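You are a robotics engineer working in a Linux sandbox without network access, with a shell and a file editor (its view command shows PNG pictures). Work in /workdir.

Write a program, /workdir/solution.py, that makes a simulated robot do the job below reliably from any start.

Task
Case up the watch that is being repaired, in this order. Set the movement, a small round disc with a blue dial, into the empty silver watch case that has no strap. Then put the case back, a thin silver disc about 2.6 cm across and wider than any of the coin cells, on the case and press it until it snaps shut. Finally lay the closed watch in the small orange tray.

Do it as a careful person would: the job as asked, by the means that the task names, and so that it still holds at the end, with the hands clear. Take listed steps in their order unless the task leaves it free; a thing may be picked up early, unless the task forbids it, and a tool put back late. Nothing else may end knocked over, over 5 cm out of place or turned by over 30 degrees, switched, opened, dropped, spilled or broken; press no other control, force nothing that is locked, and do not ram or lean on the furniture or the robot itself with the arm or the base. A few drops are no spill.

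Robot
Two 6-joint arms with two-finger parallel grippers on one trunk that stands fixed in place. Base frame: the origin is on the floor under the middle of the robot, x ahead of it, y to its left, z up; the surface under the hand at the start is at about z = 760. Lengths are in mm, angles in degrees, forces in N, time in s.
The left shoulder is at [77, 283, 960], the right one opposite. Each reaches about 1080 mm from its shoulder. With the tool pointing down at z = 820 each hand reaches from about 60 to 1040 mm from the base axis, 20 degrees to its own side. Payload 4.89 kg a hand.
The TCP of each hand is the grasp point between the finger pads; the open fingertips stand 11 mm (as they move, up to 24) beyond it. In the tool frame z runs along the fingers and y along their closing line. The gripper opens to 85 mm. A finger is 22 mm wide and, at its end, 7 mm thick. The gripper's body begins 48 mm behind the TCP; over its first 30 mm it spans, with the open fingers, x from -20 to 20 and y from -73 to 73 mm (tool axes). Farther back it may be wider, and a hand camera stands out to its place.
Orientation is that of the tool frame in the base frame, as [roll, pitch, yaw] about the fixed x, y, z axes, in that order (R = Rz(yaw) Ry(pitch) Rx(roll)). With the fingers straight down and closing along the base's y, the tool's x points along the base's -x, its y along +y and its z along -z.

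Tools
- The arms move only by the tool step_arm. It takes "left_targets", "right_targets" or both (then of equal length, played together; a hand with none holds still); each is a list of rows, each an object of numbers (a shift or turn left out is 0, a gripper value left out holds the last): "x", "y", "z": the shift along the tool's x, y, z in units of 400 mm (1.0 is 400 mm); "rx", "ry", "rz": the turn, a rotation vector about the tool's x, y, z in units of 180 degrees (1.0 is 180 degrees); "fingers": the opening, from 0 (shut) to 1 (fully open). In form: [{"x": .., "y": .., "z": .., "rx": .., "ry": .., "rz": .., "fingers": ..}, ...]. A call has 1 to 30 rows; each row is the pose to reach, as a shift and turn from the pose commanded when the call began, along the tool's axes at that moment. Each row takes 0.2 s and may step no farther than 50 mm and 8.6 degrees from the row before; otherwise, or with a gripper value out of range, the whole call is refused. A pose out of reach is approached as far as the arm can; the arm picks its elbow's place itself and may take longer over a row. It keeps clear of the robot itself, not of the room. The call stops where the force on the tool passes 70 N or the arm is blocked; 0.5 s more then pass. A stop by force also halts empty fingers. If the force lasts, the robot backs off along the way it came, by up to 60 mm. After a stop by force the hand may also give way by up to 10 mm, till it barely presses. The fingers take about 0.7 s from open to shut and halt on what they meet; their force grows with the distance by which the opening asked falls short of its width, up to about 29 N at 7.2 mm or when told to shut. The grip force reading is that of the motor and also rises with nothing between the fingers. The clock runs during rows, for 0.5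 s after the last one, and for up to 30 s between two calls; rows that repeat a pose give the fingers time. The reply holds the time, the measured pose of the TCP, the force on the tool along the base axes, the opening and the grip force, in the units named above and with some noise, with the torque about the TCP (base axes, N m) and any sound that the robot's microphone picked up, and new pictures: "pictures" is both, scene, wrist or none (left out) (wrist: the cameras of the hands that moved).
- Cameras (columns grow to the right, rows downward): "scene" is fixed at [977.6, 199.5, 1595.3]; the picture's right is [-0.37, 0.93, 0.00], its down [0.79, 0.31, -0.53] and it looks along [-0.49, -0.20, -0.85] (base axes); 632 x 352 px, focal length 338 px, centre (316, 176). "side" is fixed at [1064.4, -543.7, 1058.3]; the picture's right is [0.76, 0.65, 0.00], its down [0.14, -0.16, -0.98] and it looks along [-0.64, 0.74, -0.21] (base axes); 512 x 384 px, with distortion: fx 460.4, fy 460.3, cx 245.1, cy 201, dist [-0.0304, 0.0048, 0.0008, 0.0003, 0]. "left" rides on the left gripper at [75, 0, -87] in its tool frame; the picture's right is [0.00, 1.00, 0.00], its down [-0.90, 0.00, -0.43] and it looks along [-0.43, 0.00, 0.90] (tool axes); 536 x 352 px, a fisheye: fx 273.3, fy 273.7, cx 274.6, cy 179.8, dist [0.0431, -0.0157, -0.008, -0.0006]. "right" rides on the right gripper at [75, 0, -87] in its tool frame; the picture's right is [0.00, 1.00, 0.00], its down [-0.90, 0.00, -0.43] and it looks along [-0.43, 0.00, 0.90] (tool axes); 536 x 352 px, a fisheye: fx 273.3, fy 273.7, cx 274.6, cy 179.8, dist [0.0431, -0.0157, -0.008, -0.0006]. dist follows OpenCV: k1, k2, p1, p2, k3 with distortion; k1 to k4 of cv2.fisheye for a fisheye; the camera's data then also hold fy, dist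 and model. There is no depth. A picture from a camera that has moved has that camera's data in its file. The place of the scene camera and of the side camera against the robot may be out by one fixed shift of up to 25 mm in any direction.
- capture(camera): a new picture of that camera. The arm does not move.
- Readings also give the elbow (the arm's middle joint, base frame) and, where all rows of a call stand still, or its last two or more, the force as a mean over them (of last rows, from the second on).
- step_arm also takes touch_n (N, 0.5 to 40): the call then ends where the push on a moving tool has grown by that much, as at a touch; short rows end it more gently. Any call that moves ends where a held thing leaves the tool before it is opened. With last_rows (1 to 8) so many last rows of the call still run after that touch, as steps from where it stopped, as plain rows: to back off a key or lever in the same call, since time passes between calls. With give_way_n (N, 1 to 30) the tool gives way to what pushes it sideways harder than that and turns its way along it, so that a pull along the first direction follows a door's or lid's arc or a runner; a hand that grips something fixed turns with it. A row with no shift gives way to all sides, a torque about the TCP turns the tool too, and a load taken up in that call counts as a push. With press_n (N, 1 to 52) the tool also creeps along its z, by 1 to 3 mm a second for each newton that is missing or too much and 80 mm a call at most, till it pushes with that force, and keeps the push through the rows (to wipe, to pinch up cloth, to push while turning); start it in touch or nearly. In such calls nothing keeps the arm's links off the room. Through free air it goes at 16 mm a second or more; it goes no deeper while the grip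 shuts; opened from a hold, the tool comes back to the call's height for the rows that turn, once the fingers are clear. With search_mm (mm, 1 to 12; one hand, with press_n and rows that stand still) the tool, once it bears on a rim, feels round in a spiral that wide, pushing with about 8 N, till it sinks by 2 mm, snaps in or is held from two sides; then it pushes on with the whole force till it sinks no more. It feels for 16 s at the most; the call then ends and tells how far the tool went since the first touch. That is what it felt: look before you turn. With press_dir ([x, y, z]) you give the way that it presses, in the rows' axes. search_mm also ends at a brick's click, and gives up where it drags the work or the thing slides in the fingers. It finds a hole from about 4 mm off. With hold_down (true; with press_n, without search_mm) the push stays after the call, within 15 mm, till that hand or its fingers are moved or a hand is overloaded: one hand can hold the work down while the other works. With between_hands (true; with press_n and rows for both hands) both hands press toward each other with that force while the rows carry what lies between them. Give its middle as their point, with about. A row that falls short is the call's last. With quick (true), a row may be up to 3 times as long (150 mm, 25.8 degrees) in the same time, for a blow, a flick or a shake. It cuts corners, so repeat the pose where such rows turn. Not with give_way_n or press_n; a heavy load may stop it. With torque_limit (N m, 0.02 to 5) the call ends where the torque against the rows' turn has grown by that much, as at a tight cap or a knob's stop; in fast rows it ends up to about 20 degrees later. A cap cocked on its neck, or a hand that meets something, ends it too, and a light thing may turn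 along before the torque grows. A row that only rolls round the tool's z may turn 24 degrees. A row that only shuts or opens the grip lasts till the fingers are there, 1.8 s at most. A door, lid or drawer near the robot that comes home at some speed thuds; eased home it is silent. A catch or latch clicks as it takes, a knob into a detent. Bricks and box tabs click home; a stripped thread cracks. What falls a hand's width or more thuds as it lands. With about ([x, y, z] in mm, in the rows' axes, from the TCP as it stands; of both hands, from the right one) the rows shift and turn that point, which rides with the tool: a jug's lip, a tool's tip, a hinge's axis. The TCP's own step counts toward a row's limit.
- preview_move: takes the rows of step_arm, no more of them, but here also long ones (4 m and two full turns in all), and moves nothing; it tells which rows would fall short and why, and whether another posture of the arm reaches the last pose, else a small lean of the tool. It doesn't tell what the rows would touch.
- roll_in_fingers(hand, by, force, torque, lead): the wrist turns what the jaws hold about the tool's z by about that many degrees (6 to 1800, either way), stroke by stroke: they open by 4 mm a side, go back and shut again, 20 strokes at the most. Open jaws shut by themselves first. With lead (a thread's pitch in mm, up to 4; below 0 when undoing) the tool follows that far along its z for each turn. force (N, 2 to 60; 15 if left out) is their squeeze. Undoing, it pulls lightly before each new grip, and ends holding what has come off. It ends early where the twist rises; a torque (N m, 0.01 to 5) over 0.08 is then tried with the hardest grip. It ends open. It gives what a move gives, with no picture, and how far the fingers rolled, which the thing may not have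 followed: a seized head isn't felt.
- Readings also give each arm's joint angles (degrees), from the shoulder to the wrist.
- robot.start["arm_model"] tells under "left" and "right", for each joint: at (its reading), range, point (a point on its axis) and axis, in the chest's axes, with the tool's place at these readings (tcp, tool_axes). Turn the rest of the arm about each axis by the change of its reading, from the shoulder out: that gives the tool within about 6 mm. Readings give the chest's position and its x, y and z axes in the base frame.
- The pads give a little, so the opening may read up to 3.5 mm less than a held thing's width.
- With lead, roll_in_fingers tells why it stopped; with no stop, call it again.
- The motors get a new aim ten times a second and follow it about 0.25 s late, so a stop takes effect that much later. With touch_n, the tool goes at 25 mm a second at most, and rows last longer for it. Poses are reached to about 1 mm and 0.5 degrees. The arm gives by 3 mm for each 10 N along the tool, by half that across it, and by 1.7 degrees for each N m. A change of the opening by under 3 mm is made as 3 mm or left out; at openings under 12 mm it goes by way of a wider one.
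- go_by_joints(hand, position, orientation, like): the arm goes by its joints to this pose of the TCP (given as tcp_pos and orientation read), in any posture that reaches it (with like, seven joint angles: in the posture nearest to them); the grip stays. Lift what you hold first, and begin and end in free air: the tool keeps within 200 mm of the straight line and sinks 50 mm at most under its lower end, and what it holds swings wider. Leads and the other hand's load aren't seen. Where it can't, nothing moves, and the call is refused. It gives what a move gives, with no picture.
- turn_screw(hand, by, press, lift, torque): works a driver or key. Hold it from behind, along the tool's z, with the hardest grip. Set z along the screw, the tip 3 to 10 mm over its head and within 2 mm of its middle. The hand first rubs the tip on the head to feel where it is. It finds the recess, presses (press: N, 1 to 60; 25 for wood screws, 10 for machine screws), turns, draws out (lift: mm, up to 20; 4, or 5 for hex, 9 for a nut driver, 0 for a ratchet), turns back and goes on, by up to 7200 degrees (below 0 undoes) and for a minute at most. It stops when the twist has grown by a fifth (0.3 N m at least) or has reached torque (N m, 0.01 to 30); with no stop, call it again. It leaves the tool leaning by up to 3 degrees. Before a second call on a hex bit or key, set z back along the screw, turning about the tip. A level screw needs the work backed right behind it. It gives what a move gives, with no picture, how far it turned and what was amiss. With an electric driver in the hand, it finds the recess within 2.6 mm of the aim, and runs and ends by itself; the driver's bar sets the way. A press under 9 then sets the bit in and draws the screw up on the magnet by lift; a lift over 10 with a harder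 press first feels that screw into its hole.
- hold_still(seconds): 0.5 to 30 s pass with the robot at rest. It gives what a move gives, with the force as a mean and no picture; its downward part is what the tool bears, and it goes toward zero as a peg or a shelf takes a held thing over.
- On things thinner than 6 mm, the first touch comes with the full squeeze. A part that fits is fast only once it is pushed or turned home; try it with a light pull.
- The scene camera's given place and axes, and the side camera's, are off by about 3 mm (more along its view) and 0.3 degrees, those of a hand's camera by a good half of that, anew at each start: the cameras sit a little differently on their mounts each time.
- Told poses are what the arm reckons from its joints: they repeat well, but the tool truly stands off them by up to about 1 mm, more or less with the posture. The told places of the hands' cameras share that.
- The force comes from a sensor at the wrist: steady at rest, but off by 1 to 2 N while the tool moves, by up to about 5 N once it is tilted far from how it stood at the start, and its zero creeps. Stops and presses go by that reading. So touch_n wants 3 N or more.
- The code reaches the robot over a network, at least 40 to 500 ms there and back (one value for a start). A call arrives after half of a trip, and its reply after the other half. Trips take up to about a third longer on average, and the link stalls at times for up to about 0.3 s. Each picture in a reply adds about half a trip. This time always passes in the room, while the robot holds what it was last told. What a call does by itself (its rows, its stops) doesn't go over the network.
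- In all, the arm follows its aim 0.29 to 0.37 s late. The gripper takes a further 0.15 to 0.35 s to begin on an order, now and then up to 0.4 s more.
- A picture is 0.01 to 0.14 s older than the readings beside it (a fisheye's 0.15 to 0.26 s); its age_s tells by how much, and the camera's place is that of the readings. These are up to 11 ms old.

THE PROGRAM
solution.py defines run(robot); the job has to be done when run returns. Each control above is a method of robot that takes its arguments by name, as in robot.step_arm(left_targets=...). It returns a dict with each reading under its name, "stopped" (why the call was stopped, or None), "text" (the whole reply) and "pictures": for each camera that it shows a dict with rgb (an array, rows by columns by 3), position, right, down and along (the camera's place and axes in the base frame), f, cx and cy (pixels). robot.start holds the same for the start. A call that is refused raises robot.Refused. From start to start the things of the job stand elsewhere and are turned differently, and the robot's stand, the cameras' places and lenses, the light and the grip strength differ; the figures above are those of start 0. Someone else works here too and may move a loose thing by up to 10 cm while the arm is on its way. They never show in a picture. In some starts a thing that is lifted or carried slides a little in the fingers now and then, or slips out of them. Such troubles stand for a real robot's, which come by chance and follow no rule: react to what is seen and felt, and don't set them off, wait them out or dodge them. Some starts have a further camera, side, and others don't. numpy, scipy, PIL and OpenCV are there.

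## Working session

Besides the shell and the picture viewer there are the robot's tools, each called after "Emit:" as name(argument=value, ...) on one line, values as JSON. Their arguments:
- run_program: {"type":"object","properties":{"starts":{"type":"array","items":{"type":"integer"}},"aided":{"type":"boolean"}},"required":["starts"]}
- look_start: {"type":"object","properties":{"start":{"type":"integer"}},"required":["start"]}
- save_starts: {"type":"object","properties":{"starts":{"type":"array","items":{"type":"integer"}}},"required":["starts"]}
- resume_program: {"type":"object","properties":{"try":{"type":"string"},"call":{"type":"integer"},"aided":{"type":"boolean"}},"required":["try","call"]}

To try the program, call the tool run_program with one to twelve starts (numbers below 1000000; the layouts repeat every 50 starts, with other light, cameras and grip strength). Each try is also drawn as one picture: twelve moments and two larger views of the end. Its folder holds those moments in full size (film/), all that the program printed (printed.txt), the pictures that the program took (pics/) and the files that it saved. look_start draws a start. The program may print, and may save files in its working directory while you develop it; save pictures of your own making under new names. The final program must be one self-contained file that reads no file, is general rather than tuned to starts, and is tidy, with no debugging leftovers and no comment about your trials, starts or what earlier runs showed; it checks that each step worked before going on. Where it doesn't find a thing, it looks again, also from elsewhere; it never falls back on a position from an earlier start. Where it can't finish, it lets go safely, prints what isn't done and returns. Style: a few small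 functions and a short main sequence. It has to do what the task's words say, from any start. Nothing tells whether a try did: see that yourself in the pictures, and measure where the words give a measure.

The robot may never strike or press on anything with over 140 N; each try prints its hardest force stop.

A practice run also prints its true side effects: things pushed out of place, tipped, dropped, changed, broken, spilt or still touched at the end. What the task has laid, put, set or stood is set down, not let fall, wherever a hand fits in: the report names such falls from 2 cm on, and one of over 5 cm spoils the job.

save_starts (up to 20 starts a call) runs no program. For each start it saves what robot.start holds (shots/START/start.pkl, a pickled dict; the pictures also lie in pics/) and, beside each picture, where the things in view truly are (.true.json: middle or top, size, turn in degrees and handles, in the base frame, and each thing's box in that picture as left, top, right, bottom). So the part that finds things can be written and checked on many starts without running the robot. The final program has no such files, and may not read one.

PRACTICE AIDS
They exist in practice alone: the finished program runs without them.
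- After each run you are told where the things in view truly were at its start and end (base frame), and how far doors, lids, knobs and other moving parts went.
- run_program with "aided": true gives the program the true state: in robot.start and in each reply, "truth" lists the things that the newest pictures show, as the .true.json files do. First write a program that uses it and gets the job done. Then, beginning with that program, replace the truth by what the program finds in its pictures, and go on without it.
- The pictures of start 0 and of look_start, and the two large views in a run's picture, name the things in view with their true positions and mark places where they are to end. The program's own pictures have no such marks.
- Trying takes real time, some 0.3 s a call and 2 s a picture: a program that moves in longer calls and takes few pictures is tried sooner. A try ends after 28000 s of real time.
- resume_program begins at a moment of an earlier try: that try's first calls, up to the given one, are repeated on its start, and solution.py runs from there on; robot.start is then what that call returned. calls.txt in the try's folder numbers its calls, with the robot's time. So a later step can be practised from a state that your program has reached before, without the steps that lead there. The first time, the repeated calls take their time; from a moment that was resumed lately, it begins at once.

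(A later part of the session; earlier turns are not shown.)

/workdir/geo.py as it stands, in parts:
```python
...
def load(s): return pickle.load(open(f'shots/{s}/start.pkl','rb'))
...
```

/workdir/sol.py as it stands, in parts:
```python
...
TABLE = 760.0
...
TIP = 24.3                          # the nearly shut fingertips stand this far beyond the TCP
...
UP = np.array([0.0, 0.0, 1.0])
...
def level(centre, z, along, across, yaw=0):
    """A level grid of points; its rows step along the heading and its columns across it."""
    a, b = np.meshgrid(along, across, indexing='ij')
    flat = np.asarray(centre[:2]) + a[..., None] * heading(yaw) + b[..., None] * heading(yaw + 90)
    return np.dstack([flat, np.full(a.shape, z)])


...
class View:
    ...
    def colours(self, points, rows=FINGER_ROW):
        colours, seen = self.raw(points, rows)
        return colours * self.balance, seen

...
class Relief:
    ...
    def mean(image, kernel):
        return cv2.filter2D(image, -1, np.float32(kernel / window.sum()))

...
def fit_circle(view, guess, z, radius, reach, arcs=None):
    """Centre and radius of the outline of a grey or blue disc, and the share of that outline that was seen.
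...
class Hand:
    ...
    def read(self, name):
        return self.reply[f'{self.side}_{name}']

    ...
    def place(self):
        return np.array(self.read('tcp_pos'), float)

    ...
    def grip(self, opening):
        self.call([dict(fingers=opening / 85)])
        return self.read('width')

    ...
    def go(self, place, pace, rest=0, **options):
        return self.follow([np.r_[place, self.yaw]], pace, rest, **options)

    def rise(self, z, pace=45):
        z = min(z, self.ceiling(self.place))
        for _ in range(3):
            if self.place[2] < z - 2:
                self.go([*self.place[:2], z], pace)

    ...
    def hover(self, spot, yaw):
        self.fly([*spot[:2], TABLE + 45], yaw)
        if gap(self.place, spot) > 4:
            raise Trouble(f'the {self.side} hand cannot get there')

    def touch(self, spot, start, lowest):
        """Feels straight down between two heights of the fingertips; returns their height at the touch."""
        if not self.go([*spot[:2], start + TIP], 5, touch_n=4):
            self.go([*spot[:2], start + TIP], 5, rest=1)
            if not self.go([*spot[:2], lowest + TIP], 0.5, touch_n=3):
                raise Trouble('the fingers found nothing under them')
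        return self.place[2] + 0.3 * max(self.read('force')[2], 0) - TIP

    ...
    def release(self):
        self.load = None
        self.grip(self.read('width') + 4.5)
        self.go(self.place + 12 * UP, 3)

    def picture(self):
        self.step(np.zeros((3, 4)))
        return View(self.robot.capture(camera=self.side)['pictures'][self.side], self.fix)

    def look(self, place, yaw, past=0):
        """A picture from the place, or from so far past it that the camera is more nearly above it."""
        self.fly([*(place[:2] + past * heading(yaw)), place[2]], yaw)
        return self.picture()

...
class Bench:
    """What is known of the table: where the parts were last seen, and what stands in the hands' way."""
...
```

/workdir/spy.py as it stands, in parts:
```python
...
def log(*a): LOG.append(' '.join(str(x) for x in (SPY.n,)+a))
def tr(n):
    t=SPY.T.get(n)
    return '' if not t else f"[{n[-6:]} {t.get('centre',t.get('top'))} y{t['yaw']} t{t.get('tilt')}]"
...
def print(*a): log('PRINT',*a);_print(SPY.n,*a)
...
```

```bash
cd /workdir; f(){ grep -v 'fit_circle' runs/034_start$1/log.txt | awk -v a=$2 -v b=$3 '$1>=a && $1<=b' | cut -c1-190; echo; }; f 35 119 335; f 54 110 272; f 10 119 145
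```

```text
122 recognise movement [868.47 158.48 763.  ] [vement [867.0, 159.0, 762.0] y90.0 t0]
126 recognise movement [868.48 158.71 763.  ] [vement [867.0, 159.0, 762.0] y90.0 t0]
126 inspect_disc left movement guess [867. 157.] axis,yaw (-48, np.int64(-30)) hand [903.  138.4 807.9] [-179.9, -0.2, 150.0]
131 touch 760.00 at [868.1 158.5 784. ] off [-0.38 -0.21]
133 pick movement w21.1 hang 21.3
135 !! stopped in row 30 (left hand): the held thing left the tool; the commanded pose is now the [] [404.0, 66.2, 796.1] [330.8, -679.3, 1100.4]
135 PRINT Trouble: the movement slipped out of the fingers.
141 recognise movement None [vement [449.0, 64.0, 762.0] y173.0 t0]
141 inspect_disc left movement guess [404.   66.2] axis,yaw None hand [411.9  95.2 830.5] [-179.9, 0.2, -104.9]
157 candidates movement 5 [[450.0, 64.0], [418.0, 280.0], [567.0, 306.0]]
161 recognise movement None [vement [476.0, -11.0, 762.0] y174.0 t0]
161 inspect_disc left movement guess [450.  64.] axis,yaw None hand [480.   63.6 830.5] [180.0, 0.2, 179.7]
244 candidates movement 26 [[476.0, -12.0]]
248 recognise movement [477.51 -11.13 763.  ] [vement [476.0, -11.0, 762.0] y174.0 t0]
252 recognise movement [477.71 -11.13 763.  ] [vement [476.0, -11.0, 762.0] y174.0 t0]
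252 inspect_disc left movement guess [476. -12.] axis,yaw (78, np.int64(40)) hand [507.5  13.9 808.1] [-179.9, 0.0, -140.3]
257 touch 759.97 at [478.  -10.7 784. ] off [0.29 0.43]
259 pick movement w20.8 hang 21.4
261 follow 10 poses from [478. -11. 802.  40.] to [365.  58. 806.  85.] top 22
263 recognise watch case [362.48  27.78 765.5 ] [h case [361.0, 28.0, 763.0] y85.0 t0]
267 recognise watch case [362.59  27.78 765.5 ] [h case [361.0, 28.0, 763.0] y85.0 t0]
267 inspect_disc left watch case guess [362.18  27.8 ] axis,yaw (86, np.int64(85)) hand [366.   67.4 796.6] [-179.9, 0.1, -95.0]
272 touch 766.71 at [362.1  28.7 790.8] off [0.67 0.58]
275 settle [0.07 0.18 0.29]
277 put_on_case [-179.9, 0.1, -95.0]
281 recognise watch case [362.95  29.85 770.  ] [h case [361.0, 28.0, 763.0] y85.0 t0]
281 lies_right False [h case [361.0, 28.0, 763.0] y85.0 t0] [vement [361.0, 27.0, 765.0] y-140.0 t9] [e back [415.0, 270.0, 771.0] y90.0 t0]
310 gather movement
314 recognise watch case [363.91  30.09 765.5 ] [h case [361.0, 28.0, 763.0] y85.0 t0]
314 lies_right False [h case [361.0, 28.0, 763.0] y85.0 t0] [vement [361.0, 27.0, 765.0] y-140.0 t9] [e back [415.0, 270.0, 771.0] y90.0 t0]
314 PRINT Trouble: the movement does not lie right on the case.
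319 recognise movement [362.76  28.41 763.  ] [vement [361.0, 27.0, 765.0] y-140.0 t9]
323 recognise movement [362.79  27.88 763.  ] [vement [361.0, 27.0, 765.0] y-140.0 t9]
323 inspect_disc left movement guess [362.59  27.78] axis,yaw (86, np.int64(70)) hand [375.9  66.2 807.7] [-179.9, 0.0, -109.9]
327 recognise watch case [362.26  27.36 770.  ] [h case [361.0, 28.0, 763.0] y85.0 t0]
327 lies_right True [h case [361.0, 28.0, 763.0] y85.0 t0] [vement [361.0, 27.0, 765.0] y-140.0 t9] [e back [415.0, 270.0, 771.0] y90.0 t0]
327 candidates case back 26 [[416.0, 271.0], [843.0, -206.0], [781.0, 481.0]]
332 recognise case back [416.78 270.44 770.5 ] [e back [415.0, 270.0, 771.0] y90.0 t0]

114 recognise watch case [454.85 264.63 765.5 ] [h case [455.0, 264.0, 763.0] y140.0 t0]
118 recognise watch case None [h case [507.0, 192.0, 763.0] y128.0 t0]
118 inspect_disc left watch case guess [454. 262.] axis,yaw None hand [485.1 238.8 808.3] [180.0, -0.1, 140.0]
134 candidates watch case 5 [[507.0, 193.0], [679.0, -114.0], [530.0, 7.0]]
138 recognise watch case [507.74 193.07 765.5 ] [h case [507.0, 192.0, 763.0] y128.0 t0]
142 recognise watch case [507.82 194.26 765.5 ] [h case [507.0, 192.0, 763.0] y128.0 t0]
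142 inspect_disc left watch case guess [507. 193.] axis,yaw (-52, np.int64(-65)) hand [524.4 156.9 812.8] [179.9, 0.0, 114.9]
147 recognise movement [817.44 159.51 763.  ] [vement [817.0, 159.0, 762.0] y90.0 t0]
151 recognise movement [817.65 159.44 763.  ] [vement [817.0, 159.0, 762.0] y90.0 t0]
151 inspect_disc left movement guess [817. 157.] axis,yaw (88, np.int64(-25)) hand [854.3 142.6 807.8] [-179.9, -0.1, 155.1]
156 touch 760.26 at [817.6 159.1 784.5] off [-0.05 -0.34]
158 pick movement w20.7 hang 21.9
160 !! stopped in row 21 (left hand): the held thing left the tool; the commanded pose is now the [] [536.2, 155.5, 811.4] [331.8, -679.8, 1100.6]
160 PRINT Trouble: the movement slipped out of the fingers.
165 recognise movement None [vement [533.0, 120.0, 781.0] y63.0 t0]
165 inspect_disc left movement guess [536.2 155.5] axis,yaw None hand [565.6 163.3 829.5] [179.9, -0.1, -165.2]
181 candidates movement 5 [[535.0, 116.0], [517.0, 306.0], [520.0, 353.0]]
185 recognise movement None [vement [533.0, 120.0, 781.0] y63.0 t0]
185 inspect_disc left movement guess [535. 116.] axis,yaw None hand [562.3 128.5 830.1] [179.9, 0.1, -155.1]
268 candidates movement 26 [[534.0, 122.0]]
272 recognise movement None [vement [533.0, 120.0, 781.0] y63.0 t0]
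272 inspect_disc left movement guess [534. 122.] axis,yaw None hand [551.5 146.4 830.7] [180.0, 0.2, -125.0]
272 PRINT Trouble: the movement was not found.

122 recognise movement [817.95 157.   763.  ] [vement [817.0, 159.0, 762.0] y90.0 t0]
126 recognise movement [818.05 156.98 763.  ] [vement [817.0, 159.0, 762.0] y90.0 t0]
126 inspect_disc left movement guess [816. 155.] axis,yaw (88, np.int64(-20)) hand [855.8 143.6 807.4] [-179.9, 0.0, 160.1]
131 touch 760.19 at [818.2 157.4 784.4] off [0.15 0.42]
133 pick movement w20.7 hang 21.8
136 follow 33 poses from [818. 157. 803. -20.] to [340. 150. 802.  40.] top 34
138 recognise watch case [316.65 131.12 765.5 ] [h case [316.0, 132.0, 763.0] y-143.0 t0]
142 recognise watch case [316.51 131.03 765.5 ] [h case [316.0, 132.0, 763.0] y-143.0 t0]
142 inspect_disc left watch case guess [316.97 131.04] axis,yaw (38, np.int64(40)) hand [347.1 157.2 796.5] [-179.8, 0.1, -140.1]
```

```bash
cd /workdir; cat > kq.py <<'E'
import sys,pickle,cv2,numpy as np
# kq.py x0,x1,y0,y1,scale,percol rundir:call ...
x0,x1,y0,y1,k,m=map(float,sys.argv[1].split(','));m=int(m);ims=[];C={}
for t in sys.argv[2:]:
    d,n=t.split(':');d=d.replace('_','_start')
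    if d not in C: C[d]={n:p for n,p,T in pickle.load(open(f'runs/{d}/keep.pkl','rb'))}
    im=cv2.resize(C[d][int(n)]['rgb'][int(y0):int(y1),int(x0):int(x1),::-1],None,fx=k,fy=k,interpolation=cv2.INTER_CUBIC);cv2.putText(im,t,(5,20),0,0.6,(0,255,255),2);ims.append(im)
while len(ims)%m: ims.append(ims[0]*0)
cv2.imwrite('v/a.png',np.vstack([np.hstack(ims[i:i+m]) for i in range(0,len(ims),m)]))
E
python3 kq.py 130,420,30,300,2,3 034_10:122 034_10:126 034_10:138 034_20:145 034_20:150 034_20:165 034_35:281 034_35:314 034_54:185
```

```text
(no output)
```

View /workdir/v/a.png

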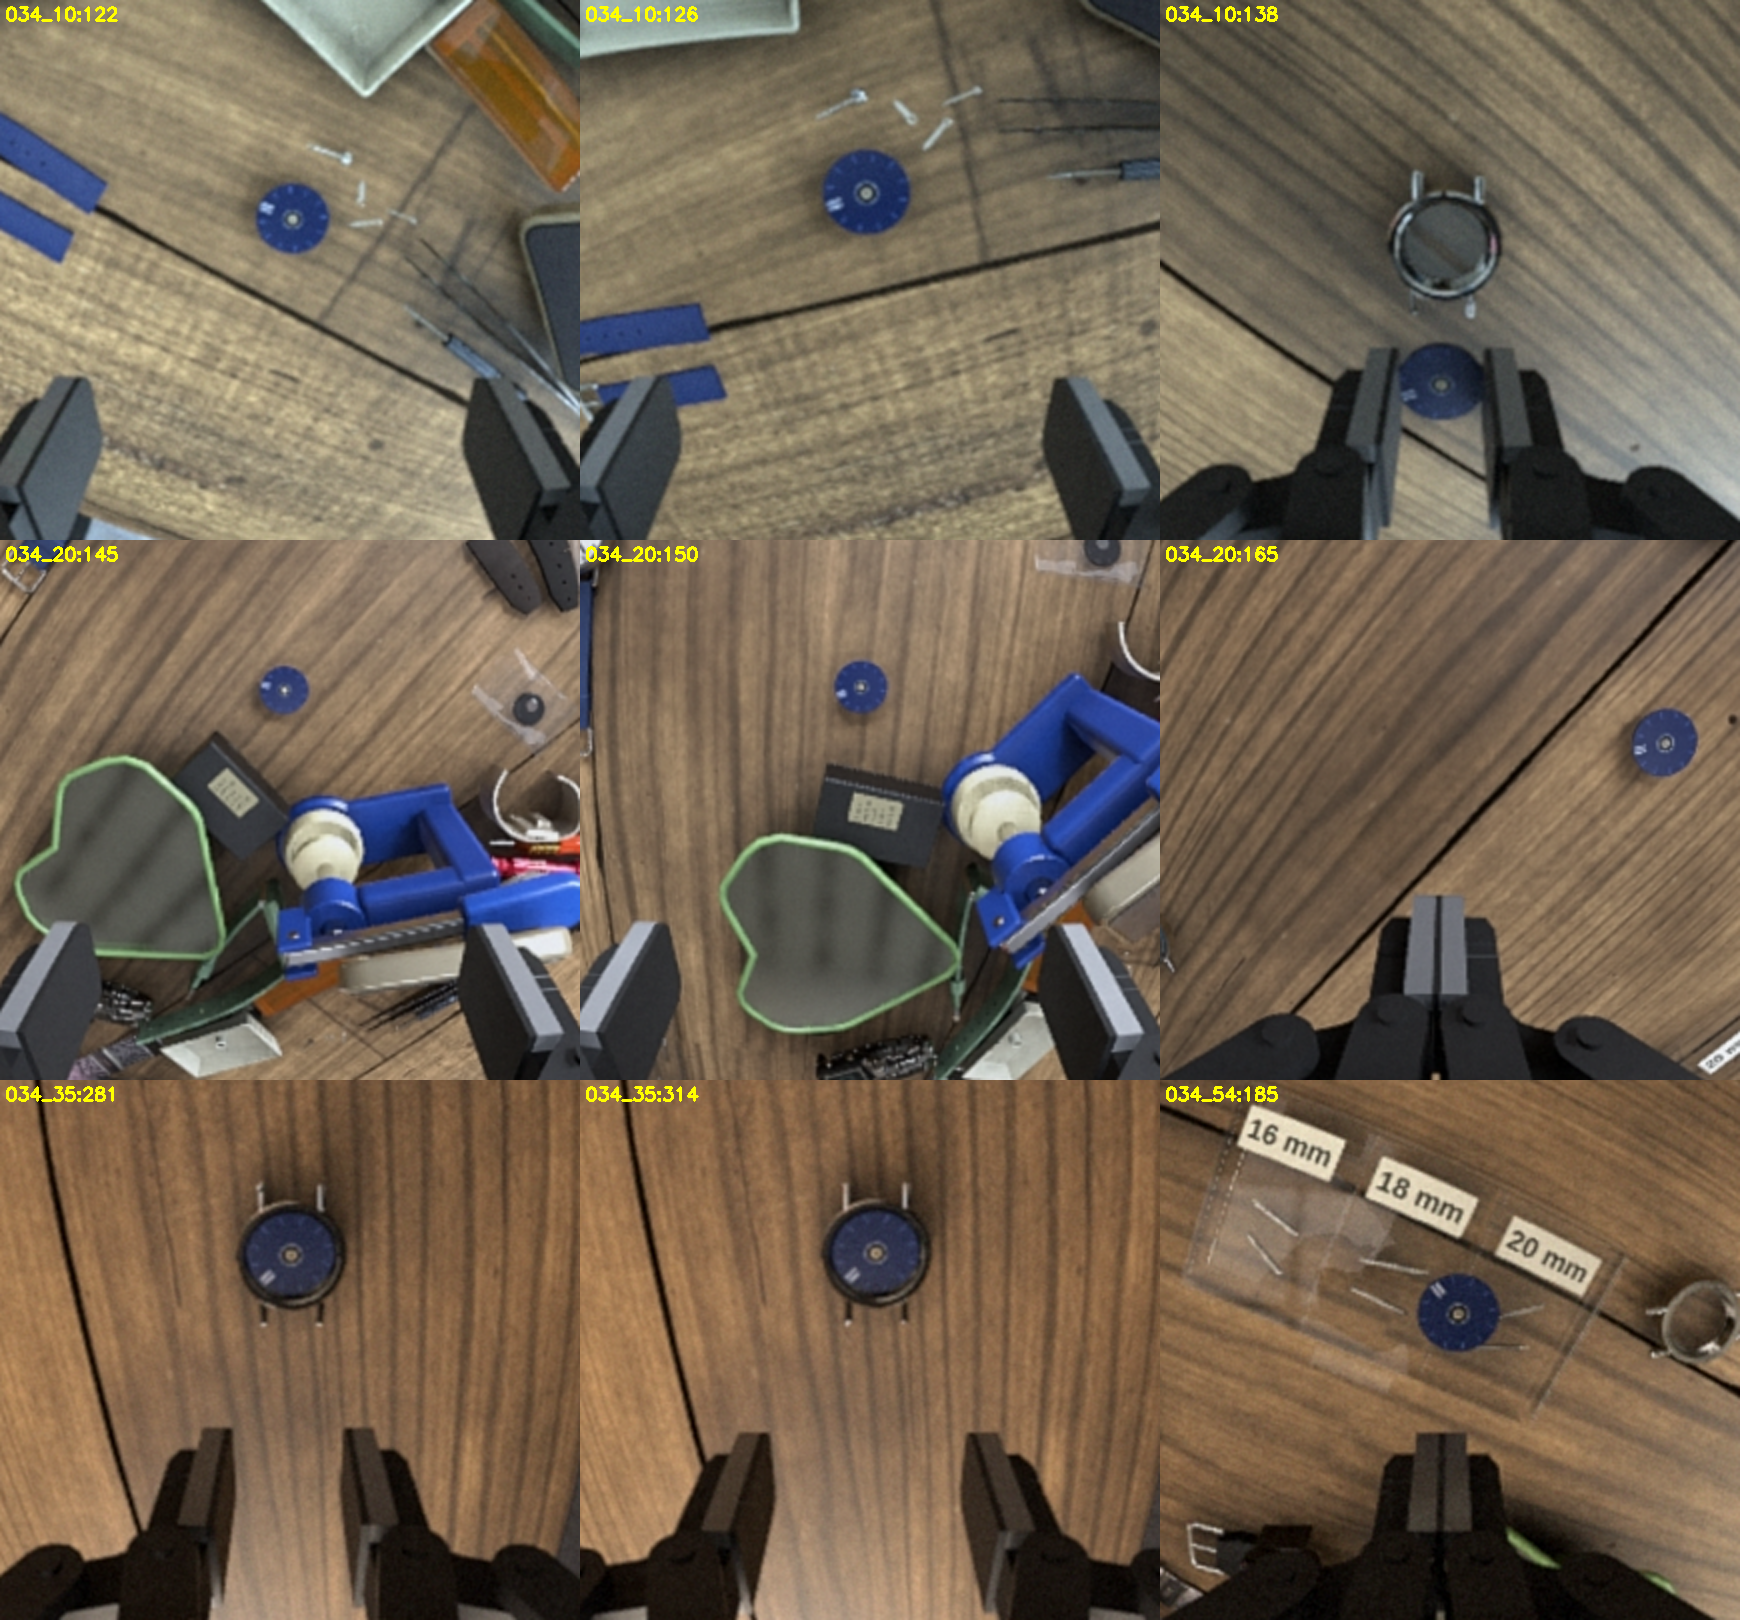

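```bash
cd /workdir; cat > xh.py <<'E'


# ---- experiment helpers
def setup(robot,side,fix):
    b=Bench(robot);h=b.hands[side=='left'];b.hand=h;h.fix=np.array(fix);return b,h
def true(n):
    t=SPY.T[n];return np.array(t.get('centre',t.get('top')),float)
def raw(h,rows,**o):
    h.reply=h.robot.step_arm(**{h.side+'_targets':rows},**o);return h.reply['stopped']
E
cat > x5.py <<'E'
def _run(robot):
    b,h=setup(robot,'left',[-0.19,-0.27,-0.08,0.95,-0.36,-0.42])
    spot=np.array([330.,100.]);h.hover(spot,0);h.touch(spot,TABLE+6,TABLE-5);h.release()
    for press,op in ((0,0),(8,0),(20,0),(40,0),(8,25),(20,25),(20,24),(40,25)):
        v=h.look([*true('case back')[:2],TABLE+48],0,past=40);g=true('case back')
        c,r,sh=fit_circle(v,g+[1,1,0],761.3,13.15,4)
        h.grip(32);h.hover(c,0);gr=h.touch(c,TABLE+5,TABLE-5)
        if press: raw(h,[{}]*6,press_n=press,hold_down=False)
        f=h.read('force')[2]
        w=h.grip(op);f2=h.read('force')[2];z=h.place[2];gf=h.read('grasp_force')
        try: h.go(h.place+12*UP,2)
        except Trouble as t: log(t)
        h.picture()
        log('TRY',press,op,f'gr {gr:.1f} f {f} -> {f2} w {w} gf {gf} z {z} after w {h.read("width")}',tr('case back'))
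        if true('case back')[2]>765:
            h.touch(c,TABLE+3,TABLE-5)
        h.grip(34);h.rise(TABLE+48,5)
E
cat sol.py spy.py xh.py x5.py > solution.py; sed -n 190,196p runs/033_start1/calls.txt | cut -c1-150
```

```text
190 299.0 s step_arm
191 301.0 s step_arm
192 302.5 s step_arm
193 304.2 s step_arm
194 305.6 s step_arm
195 308.1 s step_arm
196 309.6 s step_arm
```

Emit:
resume_program(try="033_start1", call=193, aided=true)

```text
start 1: the program crashed; ended at 488 s after 111 calls; force stops 0; side effects: case back is still touched; picture: runs/035_start1/film.png
truly, at the start (base frame, mm): watch movement middle [817.0, 109.0, 762.0], turned 90.0 degrees; watch case well top [382.0, 306.0, 763.0], turned 27.0 degrees; watch case middle [382.0, 306.0, 763.0], turned 105.0 degrees; orange parts tray top [380.0, -202.0, 763.0], turned -163.0 degrees; tape roll middle [683.0, -98.0, 784.0], turned 90.0 degrees; display stand middle [697.0, -125.0, 794.0], turned 52.0 degrees; black chronograph middle [624.0, -31.0, 766.0], turned 99.0 degrees; mesh strap middle [692.0, -29.0, 764.0], turned 70.0 degrees; black watch long strap middle [697.0, -21.0, 762.0], turned to -0.3 degrees (shut -100.0, open 35.0); black watch short strap middle [567.0, -42.0, 762.0], turned to 0.6 degrees (shut -100.0, open 35.0); fitness band middle [753.0, -20.0, 769.0], turned 82.0 degrees; mesh strap middle middle [704.0, 4.0, 763.0], turned to 0.0 degrees (shut -90.0, open 90.0); strap buckle middle [666.0, 30.0, 764.0], turned 100.0 degrees; red nozzle middle [745.0, -69.0, 764.0], turned 155.0 degrees; bracelet watch middle [670.0, 65.0, 773.0], turned 28.0 degrees; lid middle [816.0, 439.0, 968.0], turned 70.0 degrees
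truly, at the end (base frame, mm): watch movement middle [473.0, 267.0, 765.0], turned 45.0 degrees; watch case well top [473.0, 267.0, 763.0], turned 27.0 degrees; watch case middle [473.0, 267.0, 763.0], turned 105.0 degrees; orange parts tray top [380.0, -202.0, 763.0], turned -163.0 degrees; case back middle [331.0, 111.0, 761.0], turned -180.0 degrees; black cap middle [365.0, 220.0, 765.0], turned 90.0 degrees; bar box lid middle [529.0, 50.0, 777.0], turned to -0.0 degrees (shut 0.0, open 170.0); spring bar box middle [528.0, 50.0, 768.0], turned 90.0 degrees; blue watch short strap middle [518.0, 277.0, 762.0], turned to -0.0 degrees (shut -100.0, open 35.0); black watch short strap middle [567.0, -42.0, 762.0], turned to 0.6 degrees (shut -100.0, open 35.0); stopped watch middle [520.0, 330.0, 765.0], turned 176.0 degrees; heart mirror middle [646.0, 151.0, 773.0], turned 90.0 degrees; black watch head middle [635.0, 106.0, 766.0], turned 120.0 degrees; movement holder middle [525.0, -135.0, 765.0], turned 90.0 degrees; parts tray middle [380.0, -202.0, 769.0], turned -167.0 degrees; black chronograph middle [624.0, -31.0, 766.0], turned 99.0 degrees
truly, parts that move: black watch long strap turns from -100 (shut) to 35 (open) degrees: -0.3 at the start, -0.3 to -0.3 on the way, -0.3 at the end; black watch short strap turns from -100 (shut) to 35 (open) degrees: 0.6 at the start, 0.6 to 0.6 on the way, 0.6 at the end; mesh strap middle turns from -90 (shut) to 90 (open) degrees: 0 at the start, 0 to 0 on the way, 0 at the end; worn strap end turns from -70 (shut) to 70 (open) degrees: -0.1 at the start, -0.1 to -0 on the way, -0 at the end; mesh strap end turns from -90 (shut) to 90 (open) degrees: -0 at the start, -0 to -0 on the way, -0 at the end; mint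 pack lid turns from 0 (shut) to 130 (open) degrees: -0 at the start, -0 to -0 on the way, -0 at the end; clove pack lid turns from 0 (shut) to 130 (open) degrees: 0 at the start, 0 to 0 on the way, 0 at the end; bar box lid turns from 0 (shut) to 170 (open) degrees: -0 at the start, -0 to -0 on the way, -0 at the end
Traceback (most recent call last):
  File "solution.py", line 908, in run
    try: _run(SPY)
         ~~~~^^^^^
  File "solution.py", line 930, in _run
    w=h.grip(op);f2=h.read('force')[2];z=h.place[2];gf=h.read('grasp_force')
  File "solution.py", line 419, in grip
    self.call([dict(fingers=opening / 85)])
    ~~~~~~~~~^^^^^^^^^^^^^^^^^^^^^^^^^^^^^^
  File "solution.py", line 404, in call
    raise Trouble(f'the {self.side} hand was stopped: {stopped}')
<run_path>.Trouble: the left hand was stopped: stopped in row 1 (left hand): the held thing left the tool; the commanded pose is now the measured one
```

```bash
cd /workdir; d=$(ls -d runs/* | tail -1); echo $d; grep -E 'TRY|!!|fit_c' $d/log.txt | cut -c1-200
```

```text
runs/035_start1
11 fit_circle   z761.3 R13.15 -> [330.79 102.51] r13.15 sh1.00
18 !! stopped in row 4 (left hand): the held thing left the tool; the commanded pose is now the  [] [330.6, 101.7, 790.8] [330.0, -679.9, 1099.2]
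20 TRY 0 0 gr 759.4 f 0.3 -> 4.9 w 0.0 gf 24.8 z 785.2 after w 0.0 [e back [331.0, 102.0, 761.0] y-176.0 t0]
25 fit_circle   z761.3 R13.15 -> [331.24 103.76] r13.15 sh1.00
33 !! stopped in row 5 (left hand): the held thing left the tool; the commanded pose is now the  [] [331.6, 103.7, 790.1] [329.8, -679.9, 1099.3]
35 TRY 8 0 gr 759.4 f 8.5 -> 11.2 w 0.0 gf 2.1 z 784.9 after w 0.0 [e back [331.0, 104.0, 761.0] y-177.0 t0]
40 fit_circle   z761.3 R13.15 -> [330.75 105.32] r13.15 sh1.00
48 !! stopped in row 6 (left hand): the held thing left the tool; the commanded pose is now the  [] [330.9, 105.9, 788.5] [329.9, -679.9, 1099.3]
50 TRY 20 0 gr 759.2 f 19.7 -> 23.5 w 4.3 gf 6.2 z 785.3 after w 0.0 [e back [330.0, 105.0, 761.0] y-177.0 t0]
55 fit_circle   z761.3 R13.15 -> [330.89 106.27] r13.15 sh1.00
66 TRY 40 0 gr 759.5 f 39.7 -> 26.2 w 0.0 gf 16.0 z 785.0 after w 0.0 [e back [331.0, 106.0, 761.0] y-178.0 t0]
72 fit_circle   z761.3 R13.15 -> [330.92 108.21] r13.15 sh1.00
83 TRY 8 25 gr 759.3 f 5.7 -> 8.0 w 24.8 gf 0.1 z 783.8 after w 24.8 [e back [331.0, 107.0, 761.0] y-178.0 t0]
88 fit_circle   z761.3 R13.15 -> [331.03 109.  ] r13.15 sh1.00
96 !! stopped in row 6 (left hand): the held thing left the tool; the commanded pose is now the  [] [330.6, 109.2, 788.3] [329.8, -679.9, 1099.5]
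98 TRY 20 25 gr 758.9 f 20.1 -> 20.4 w 23.2 gf 5.7 z 783.9 after w 25.2 [e back [330.0, 109.0, 761.0] y-178.0 t0]
103 fit_circle   z761.3 R13.15 -> [330.8  110.62] r13.15 sh1.00
111 !! stopped in row 1 (left hand): the held thing left the tool; the commanded pose is now the  [] [331.4, 111.6, 784.4] [329.7, -680.0, 1099.5]
```

```bash
cd /workdir; python3 - <<'E'
import cv2,numpy as np,pickle
a=cv2.imread('start0/pics/000_scene.png');b=cv2.imread('start0/pics/000_side.png')
import glob
p=pickle.load(open('shots/3/start.pkl','rb'))
ims=[cv2.resize(p['pictures'][k]['rgb'][...,::-1],(1264,704),interpolation=cv2.INTER_CUBIC) for k in ('scene',)]
ims.append(cv2.resize(pickle.load(open('shots/0/start.pkl','rb'))['pictures']['side']['rgb'][60:345,:,::-1],(1264,704),interpolation=cv2.INTER_CUBIC))
cv2.imwrite('v/a.png',np.vstack(ims))
for j in p['arm_model']['left']['joints']: print(j)
E
```

```text
Traceback (most recent call last):
  File "<stdin>", line 8, in <module>
KeyError: 'joints'
```

View /workdir/v/a.png

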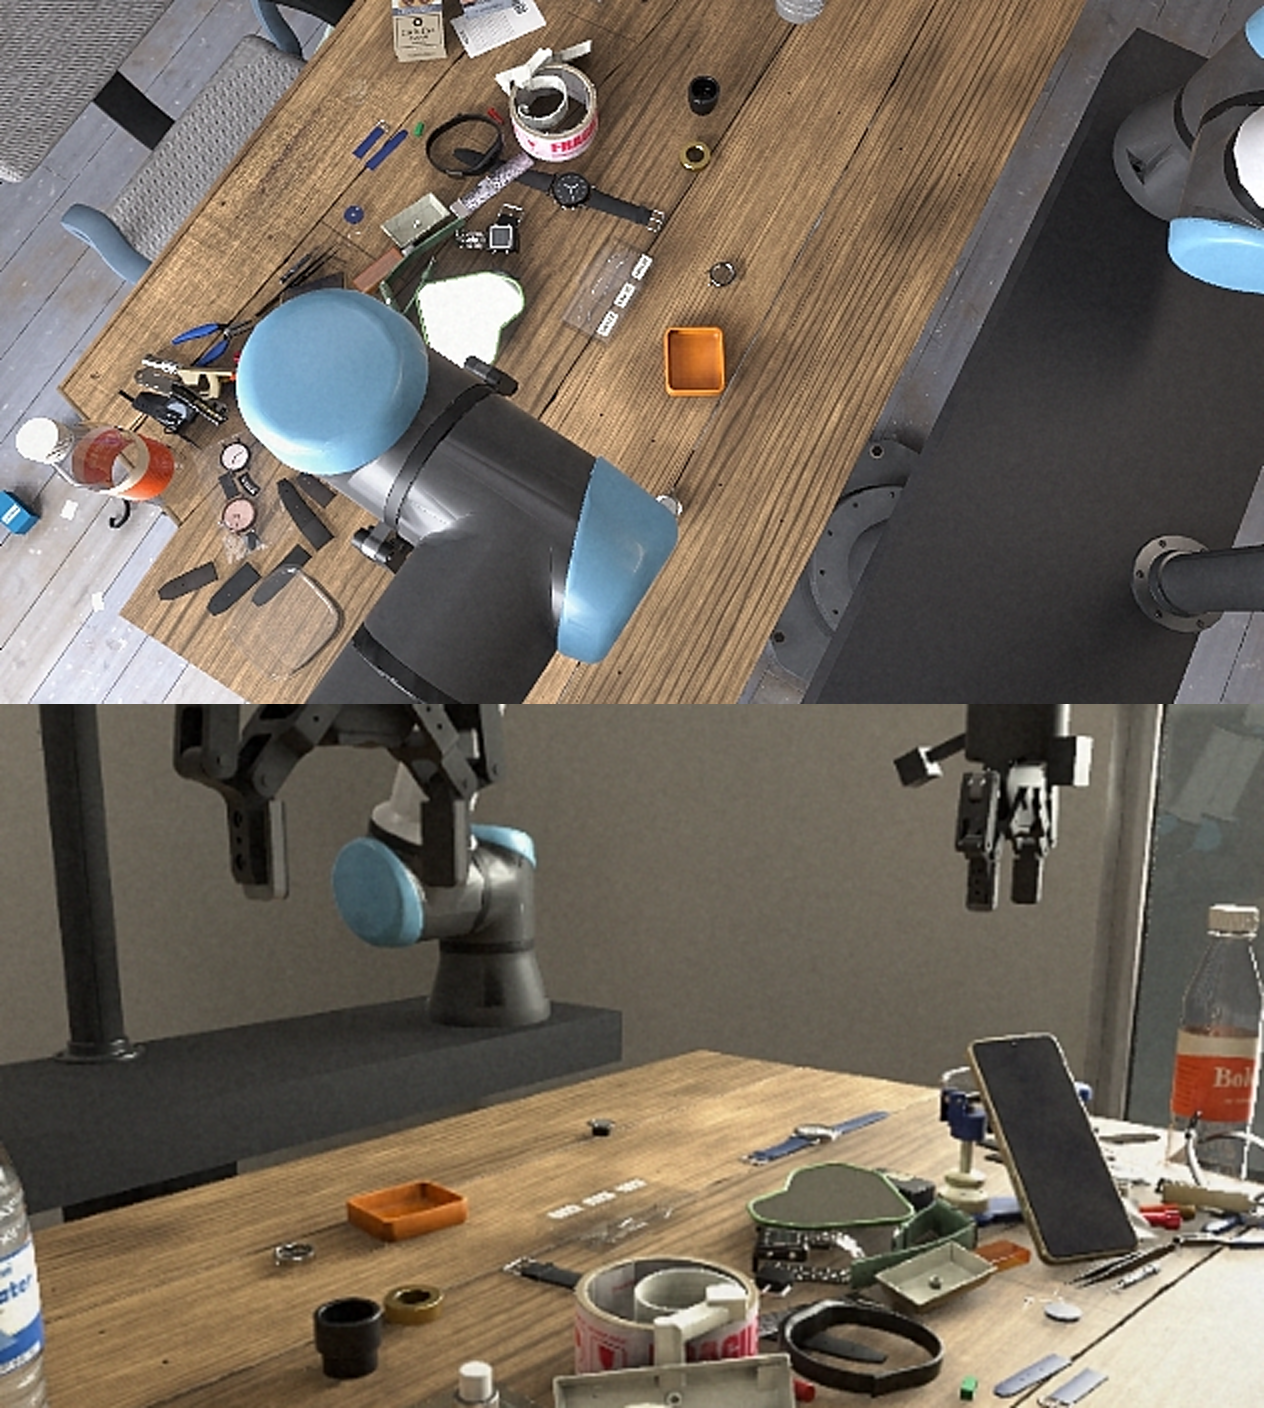

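```bash
cd /workdir; python3 - <<'E'
import pickle
p=pickle.load(open('shots/3/start.pkl','rb'))
m=p['arm_model']['left']
for k,v in m.items(): print(k,v)
E
cat > x6.py <<'E'
def edge_x(v,y,x0=190,x1=290):
    xs=np.arange(x0,x1,0.1)
    col,seen=v.colours(level([0,y],TABLE,xs,np.r_[-45:-18:1,18:45:1]))
    w=(col@[0.75,0.25,-0.95]).mean(1);d=ndimage.gaussian_filter1d(w,4,order=1)*seen.all(1)
    return xs[d.argmax()]
def see(h,yaw=0):
    g=true('case back');v=h.look([*g[:2],TABLE+50],yaw,past=40);g=true('case back')
    c,r,sh=fit_circle(v,g+[1,1,0],761.3,13.15,4);e=edge_x(v,c[1]);log('SEE',c,'edge',e,tr('case back'),h.place);return c,e
def drag(h,c,to):
    h.grip(0);p=c+[5,0];h.hover(p,90);z=h.touch(p,TABLE+6,TABLE-3)
    h.go(h.place-0.8*UP,1,rest=2);log('TRY drag f',h.read('force'),z)
    h.go(h.place+np.r_[to-c,0],2,rest=3);log('TRY drag end f',h.read('force'),h.place)
    h.go(h.place+8*UP,2)
def _run(robot):
    b,h=setup(robot,'left',[-0.19,-0.27,-0.08,0.95,-0.36,-0.42])
    spot=np.array([262.,100.]);h.hover(spot,0);h.touch(spot,TABLE+6,TABLE-5);h.release()
    c,e=see(h)
    drag(h,c,np.array([e+5,c[1]]));c,e=see(h)
    drag(h,c,np.array([e+2,c[1]]));c,e=see(h)
    h.grip(34);p=np.array([e-11-3,c[1]]);h.hover(p,0)
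    log('TRY down',h.go([*p,TABLE-6+TIP],3,touch_n=4),h.place)
    log('TRY side',h.go(h.place+[6,0,0],0.4,touch_n=3),h.place,h.read('force'))
    h.go(h.place-[0.5,0,0],1,rest=2);log('TRY',h.place,h.read('force'))
    h.picture()
    w=h.grip(0);h.picture();log('TRY w',w,tr('case back'),h.read('force'))
    try: h.go(h.place+20*UP,2)
    except Trouble as t: log(t)
    h.picture();log('TRY w',h.read('width'),tr('case back'))
E
cat sol.py spy.py xh.py x6.py > solution.py
```

```text
at [3.88, -3.85, 0.0, 109.35, 105.54, 90.01, 3.92]
range [[-170.0, 170.0], [-95.0, 112.0], [0.0, 0.0], [2.0, 164.0], [-66.0, 273.0], [-170.0, 170.0], [-175.0, 175.0]]
point [[60.0, 420.0, 0.0], [50.7, 282.3, 0.0], [50.7, 282.3, 0.0], [31.0, 414.9, 424.0], [407.9, 389.4, 319.3], [399.3, 262.7, 319.3], [499.2, 255.9, 219.4]]
axis [[0.0, 0.0, -1.0], [0.0677, 0.9977, 0.0], [0.0, 0.0, 0.0], [0.0677, 0.9977, 0.0], [-0.0677, -0.9977, 0.0], [0.9977, -0.0677, 0.0008], [-0.0008, -0.0002, 1.0]]
slides [False, False, False, False, False, False, False]
tcp [499.3, 256.0, 77.3]
tool_axes [[-1.0, -0.0007, -0.0008], [-0.0007, 1.0, 0.0002], [0.0008, 0.0002, -1.0]]
```

Emit:
resume_program(try="033_start1", call=193, aided=true)

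```text
start 1: the program ran to its end; ended at 399 s after 51 calls; force stops 0; side effects: none; picture: runs/036_start1/film.png
truly, at the start (base frame, mm): watch movement middle [817.0, 109.0, 762.0], turned 90.0 degrees; watch case well top [382.0, 306.0, 763.0], turned 27.0 degrees; watch case middle [382.0, 306.0, 763.0], turned 105.0 degrees; orange parts tray top [380.0, -202.0, 763.0], turned -163.0 degrees; tape roll middle [683.0, -98.0, 784.0], turned 90.0 degrees; display stand middle [697.0, -125.0, 794.0], turned 52.0 degrees; black chronograph middle [624.0, -31.0, 766.0], turned 99.0 degrees; mesh strap middle [692.0, -29.0, 764.0], turned 70.0 degrees; black watch long strap middle [697.0, -21.0, 762.0], turned to -0.3 degrees (shut -100.0, open 35.0); black watch short strap middle [567.0, -42.0, 762.0], turned to 0.6 degrees (shut -100.0, open 35.0); fitness band middle [753.0, -20.0, 769.0], turned 82.0 degrees; mesh strap middle middle [704.0, 4.0, 763.0], turned to 0.0 degrees (shut -90.0, open 90.0); strap buckle middle [666.0, 30.0, 764.0], turned 100.0 degrees; red nozzle middle [745.0, -69.0, 764.0], turned 155.0 degrees; bracelet watch middle [670.0, 65.0, 773.0], turned 28.0 degrees; lid middle [816.0, 439.0, 968.0], turned 70.0 degrees
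truly, at the end (base frame, mm): watch movement middle [473.0, 267.0, 765.0], turned 45.0 degrees; watch case well top [473.0, 267.0, 763.0], turned 27.0 degrees; watch case middle [473.0, 267.0, 763.0], turned 105.0 degrees; orange parts tray top [380.0, -202.0, 763.0], turned -163.0 degrees; case back middle [257.0, 106.0, 761.0], turned -101.0 degrees; black cap middle [365.0, 220.0, 765.0], turned 90.0 degrees; bar box lid middle [529.0, 50.0, 777.0], turned to -0.0 degrees (shut 0.0, open 170.0); spring bar box middle [528.0, 50.0, 768.0], turned 90.0 degrees; parts tray middle [380.0, -202.0, 769.0], turned -167.0 degrees; blue watch short strap middle [518.0, 277.0, 762.0], turned to -0.0 degrees (shut -100.0, open 35.0); cleaner cover middle [593.0, -740.0, 861.0], turned to -0.0 degrees (shut 0.0, open 100.0); lid middle [515.0, -375.0, 970.0], turned 90.0 degrees; tester arm middle [547.0, -535.0, 819.0], turned to -0.0 degrees (shut 0.0, open 36.0); black watch short strap middle [567.0, -42.0, 762.0], turned to 0.6 degrees (shut -100.0, open 35.0); stopped watch middle [520.0, 330.0, 765.0], turned 176.0 degrees; movement holder middle [525.0, -135.0, 765.0], turned 90.0 degrees
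truly, parts that move: black watch long strap turns from -100 (shut) to 35 (open) degrees: -0.3 at the start, -0.3 to -0.3 on the way, -0.3 at the end; black watch short strap turns from -100 (shut) to 35 (open) degrees: 0.6 at the start, 0.6 to 0.6 on the way, 0.6 at the end; mesh strap middle turns from -90 (shut) to 90 (open) degrees: 0 at the start, 0 to 0 on the way, 0 at the end; blue watch short strap turns from -100 (shut) to 35 (open) degrees: -0 at the start, -0 to -0 on the way, -0 at the end; bar box lid turns from 0 (shut) to 170 (open) degrees: -0 at the start, -0 to -0 on the way, -0 at the end; blue watch long strap turns from -100 (shut) to 35 (open) degrees: -0.1 at the start, -0.1 to -0.1 on the way, -0.1 at the end; cell box lid turns from 0 (shut) to 150 (open) degrees: -0 at the start, -0 to -0 on the way, -0 at the end; cleaner cover turns from 0 (shut) to 100 (open) degrees: -0 at the start, -0 to -0 on the way, -0 at the end
```

```bash
cd /workdir; d=$(ls -d runs/* | tail -1); echo $d; grep -E 'TRY|!!|fit_c|SEE' $d/log.txt | cut -c1-200; python3 -c "
import pickle;print([n for n,p,T in pickle.load(open('$d/keep.pkl','rb'))])"
```

```text
runs/036_start1
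11 fit_circle   z761.3 R13.15 -> [263.1 102.1] r13.23 sh1.00
11 SEE [263.1 102.1] edge 220.99999999999824 [e back [263.0, 100.0, 761.0] y-176.0 t0] [303.6 100.7 810.6]
18 TRY drag f [-0.9, 0.5, 2.9] 762.09
19 TRY drag end f [0.4, 1.0, 3.4] [230.3 102.3 785.1]
24 fit_circle   z761.3 R13.15 -> [231.84 101.51] r12.98 sh0.61
24 SEE [231.84 101.51] edge 221.29999999999822 [e back [231.0, 100.0, 761.0] y-176.0 t0] [270.9  99.4 810.4]
31 TRY drag f [-0.9, 0.2, 3.0] 761.1100000000001
32 TRY drag end f [0.5, -1.1, 2.6] [228.8 101.4 785.3]
37 fit_circle   z761.3 R13.15 -> [224.   101.74] r13.10 sh0.54
37 SEE [224.   101.74] edge 220.99999999999824 [e back [223.0, 100.0, 761.0] y-175.0 t0] [262.8  99.8 809.6]
41 TRY down None [207.5 102.1 778.2]
42 TRY side stopped in row 8 (left hand): the force on the tool changed by as much as was asked; the commanded pose now lies on the row's line, as far along as the tool got [209.7 102.  778.3] [-0.6, 
43 TRY [209.6 102.  778.3] [-0.4, -0.2, -0.2]
48 TRY w 0.0 [e back [257.0, 106.0, 761.0] y-101.0 t0] [-0.1, -0.3, -0.2]
51 TRY w 0.0 [e back [257.0, 106.0, 761.0] y-101.0 t0]
[11, 24, 37, 45, 48, 51]
```

```bash
cd /workdir; python3 kq.py 170,380,90,320,3,3 036_1:24 036_1:37 036_1:45
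```

```text
(no output)
```

View /workdir/v/a.png

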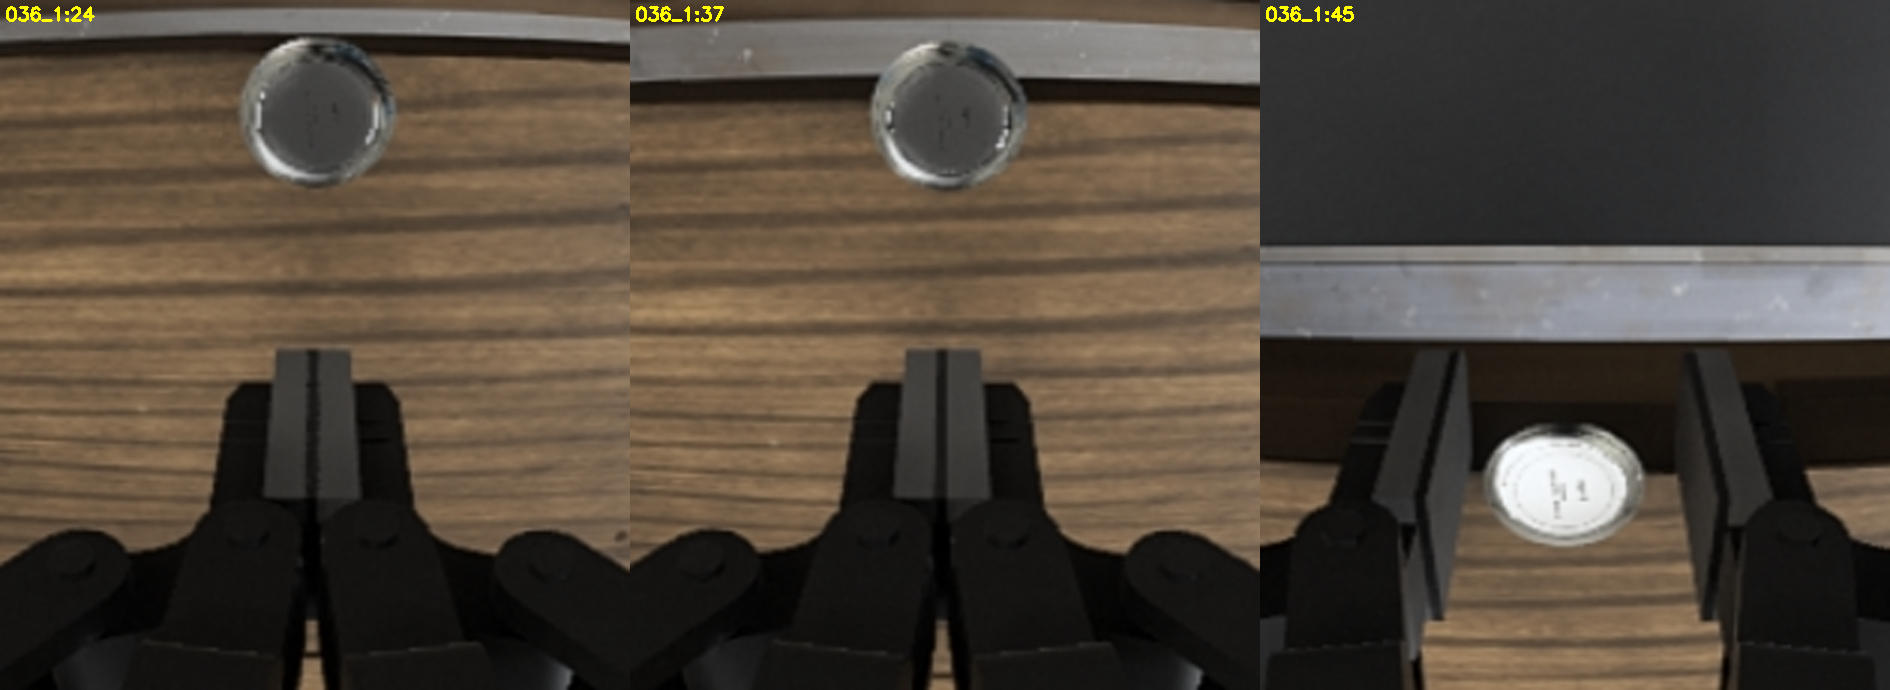

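```bash
cd /workdir; for d in runs/02[34]_* runs/03[34]_*; do echo "$d: $(grep -E 'in hand|left the tool|slipped' $d/log.txt | sed -E 's/fit_circle +z[0-9.]+ //; s/-> \[[^]]*\]//; s/stopped in row ([0-9]+).*left the tool.*/LEFT row \1/; s/PRINT.*//; s/sh[0-9.]+ in hand//' | tr '\n' '|' | tr -s ' ' | cut -c1-330)"; done
```

```text
runs/023_start3: 132 R10.6 r10.75 [-0.29 -0.01]|172 R13.15 r13.16 [-0.49 0.29]|
runs/024_start10: 150 R10.6 r10.83 [ 0.45 -1.21]|191 R13.15 r13.15 [ 1.79 -0.08]|
runs/024_start13: 
runs/024_start17: 
runs/024_start20: 131 R10.6 r11.29 [ 3.08 -1.05]|171 R13.15 r13.21 [0.05 0.43]|250 !! LEFT row 4|250 |272 !! LEFT row 7|272 |
runs/024_start26: 133 R10.6 r10.80 [0.32 0.53]|174 R13.15 r13.27 [-0.4 0.62]|232 !! LEFT row 13|232 |
runs/024_start35: 133 R10.6 r10.81 [1.36 0.9 ]|172 R13.15 r13.33 [ 1.61 -0.66]|
runs/024_start4: 132 R10.6 r10.84 [-0.04 -0.52]|170 R13.15 r13.02 [-0.6 0.27]|
runs/024_start54: 132 R10.6 r10.93 [0.75 1.27]|169 R13.15 r13.03 [1.47 0.23]|228 !! LEFT row 8|228 |
runs/033_start1: 165 R10.6 r10.91 [0.4 0.89]|200 R13.15 r13.21 [1.01 0.09]|
runs/033_start26: 144 R10.6 r10.85 [0.13 0.75]|153 !! LEFT row 7|153 |190 R13.15 r13.22 [-0.76 0.98]|
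runs/034_start10: 142 R10.6 r10.76 [-0.39 -2.12]|183 R13.15 r13.32 [ 1.71 -0.2 ]|
runs/034_start13: 179 R10.6 r10.79 [ 0.18 -1.12]|225 R13.15 r13.31 [0.66 0.75]|
runs/034_start17: 
runs/034_start20: 159 !! LEFT row 22|159 |203 R10.6 r10.87 [0. 0.88]|245 |357 !! LEFT row 8|357 |
runs/034_start35: 135 !! LEFT row 30|135 |267 R10.6 r10.72 [ 1.16 -0.33]|352 R13.15 r13.00 [ 1.35 -0.98]|
runs/034_start54: 160 !! LEFT row 21|160 |
```

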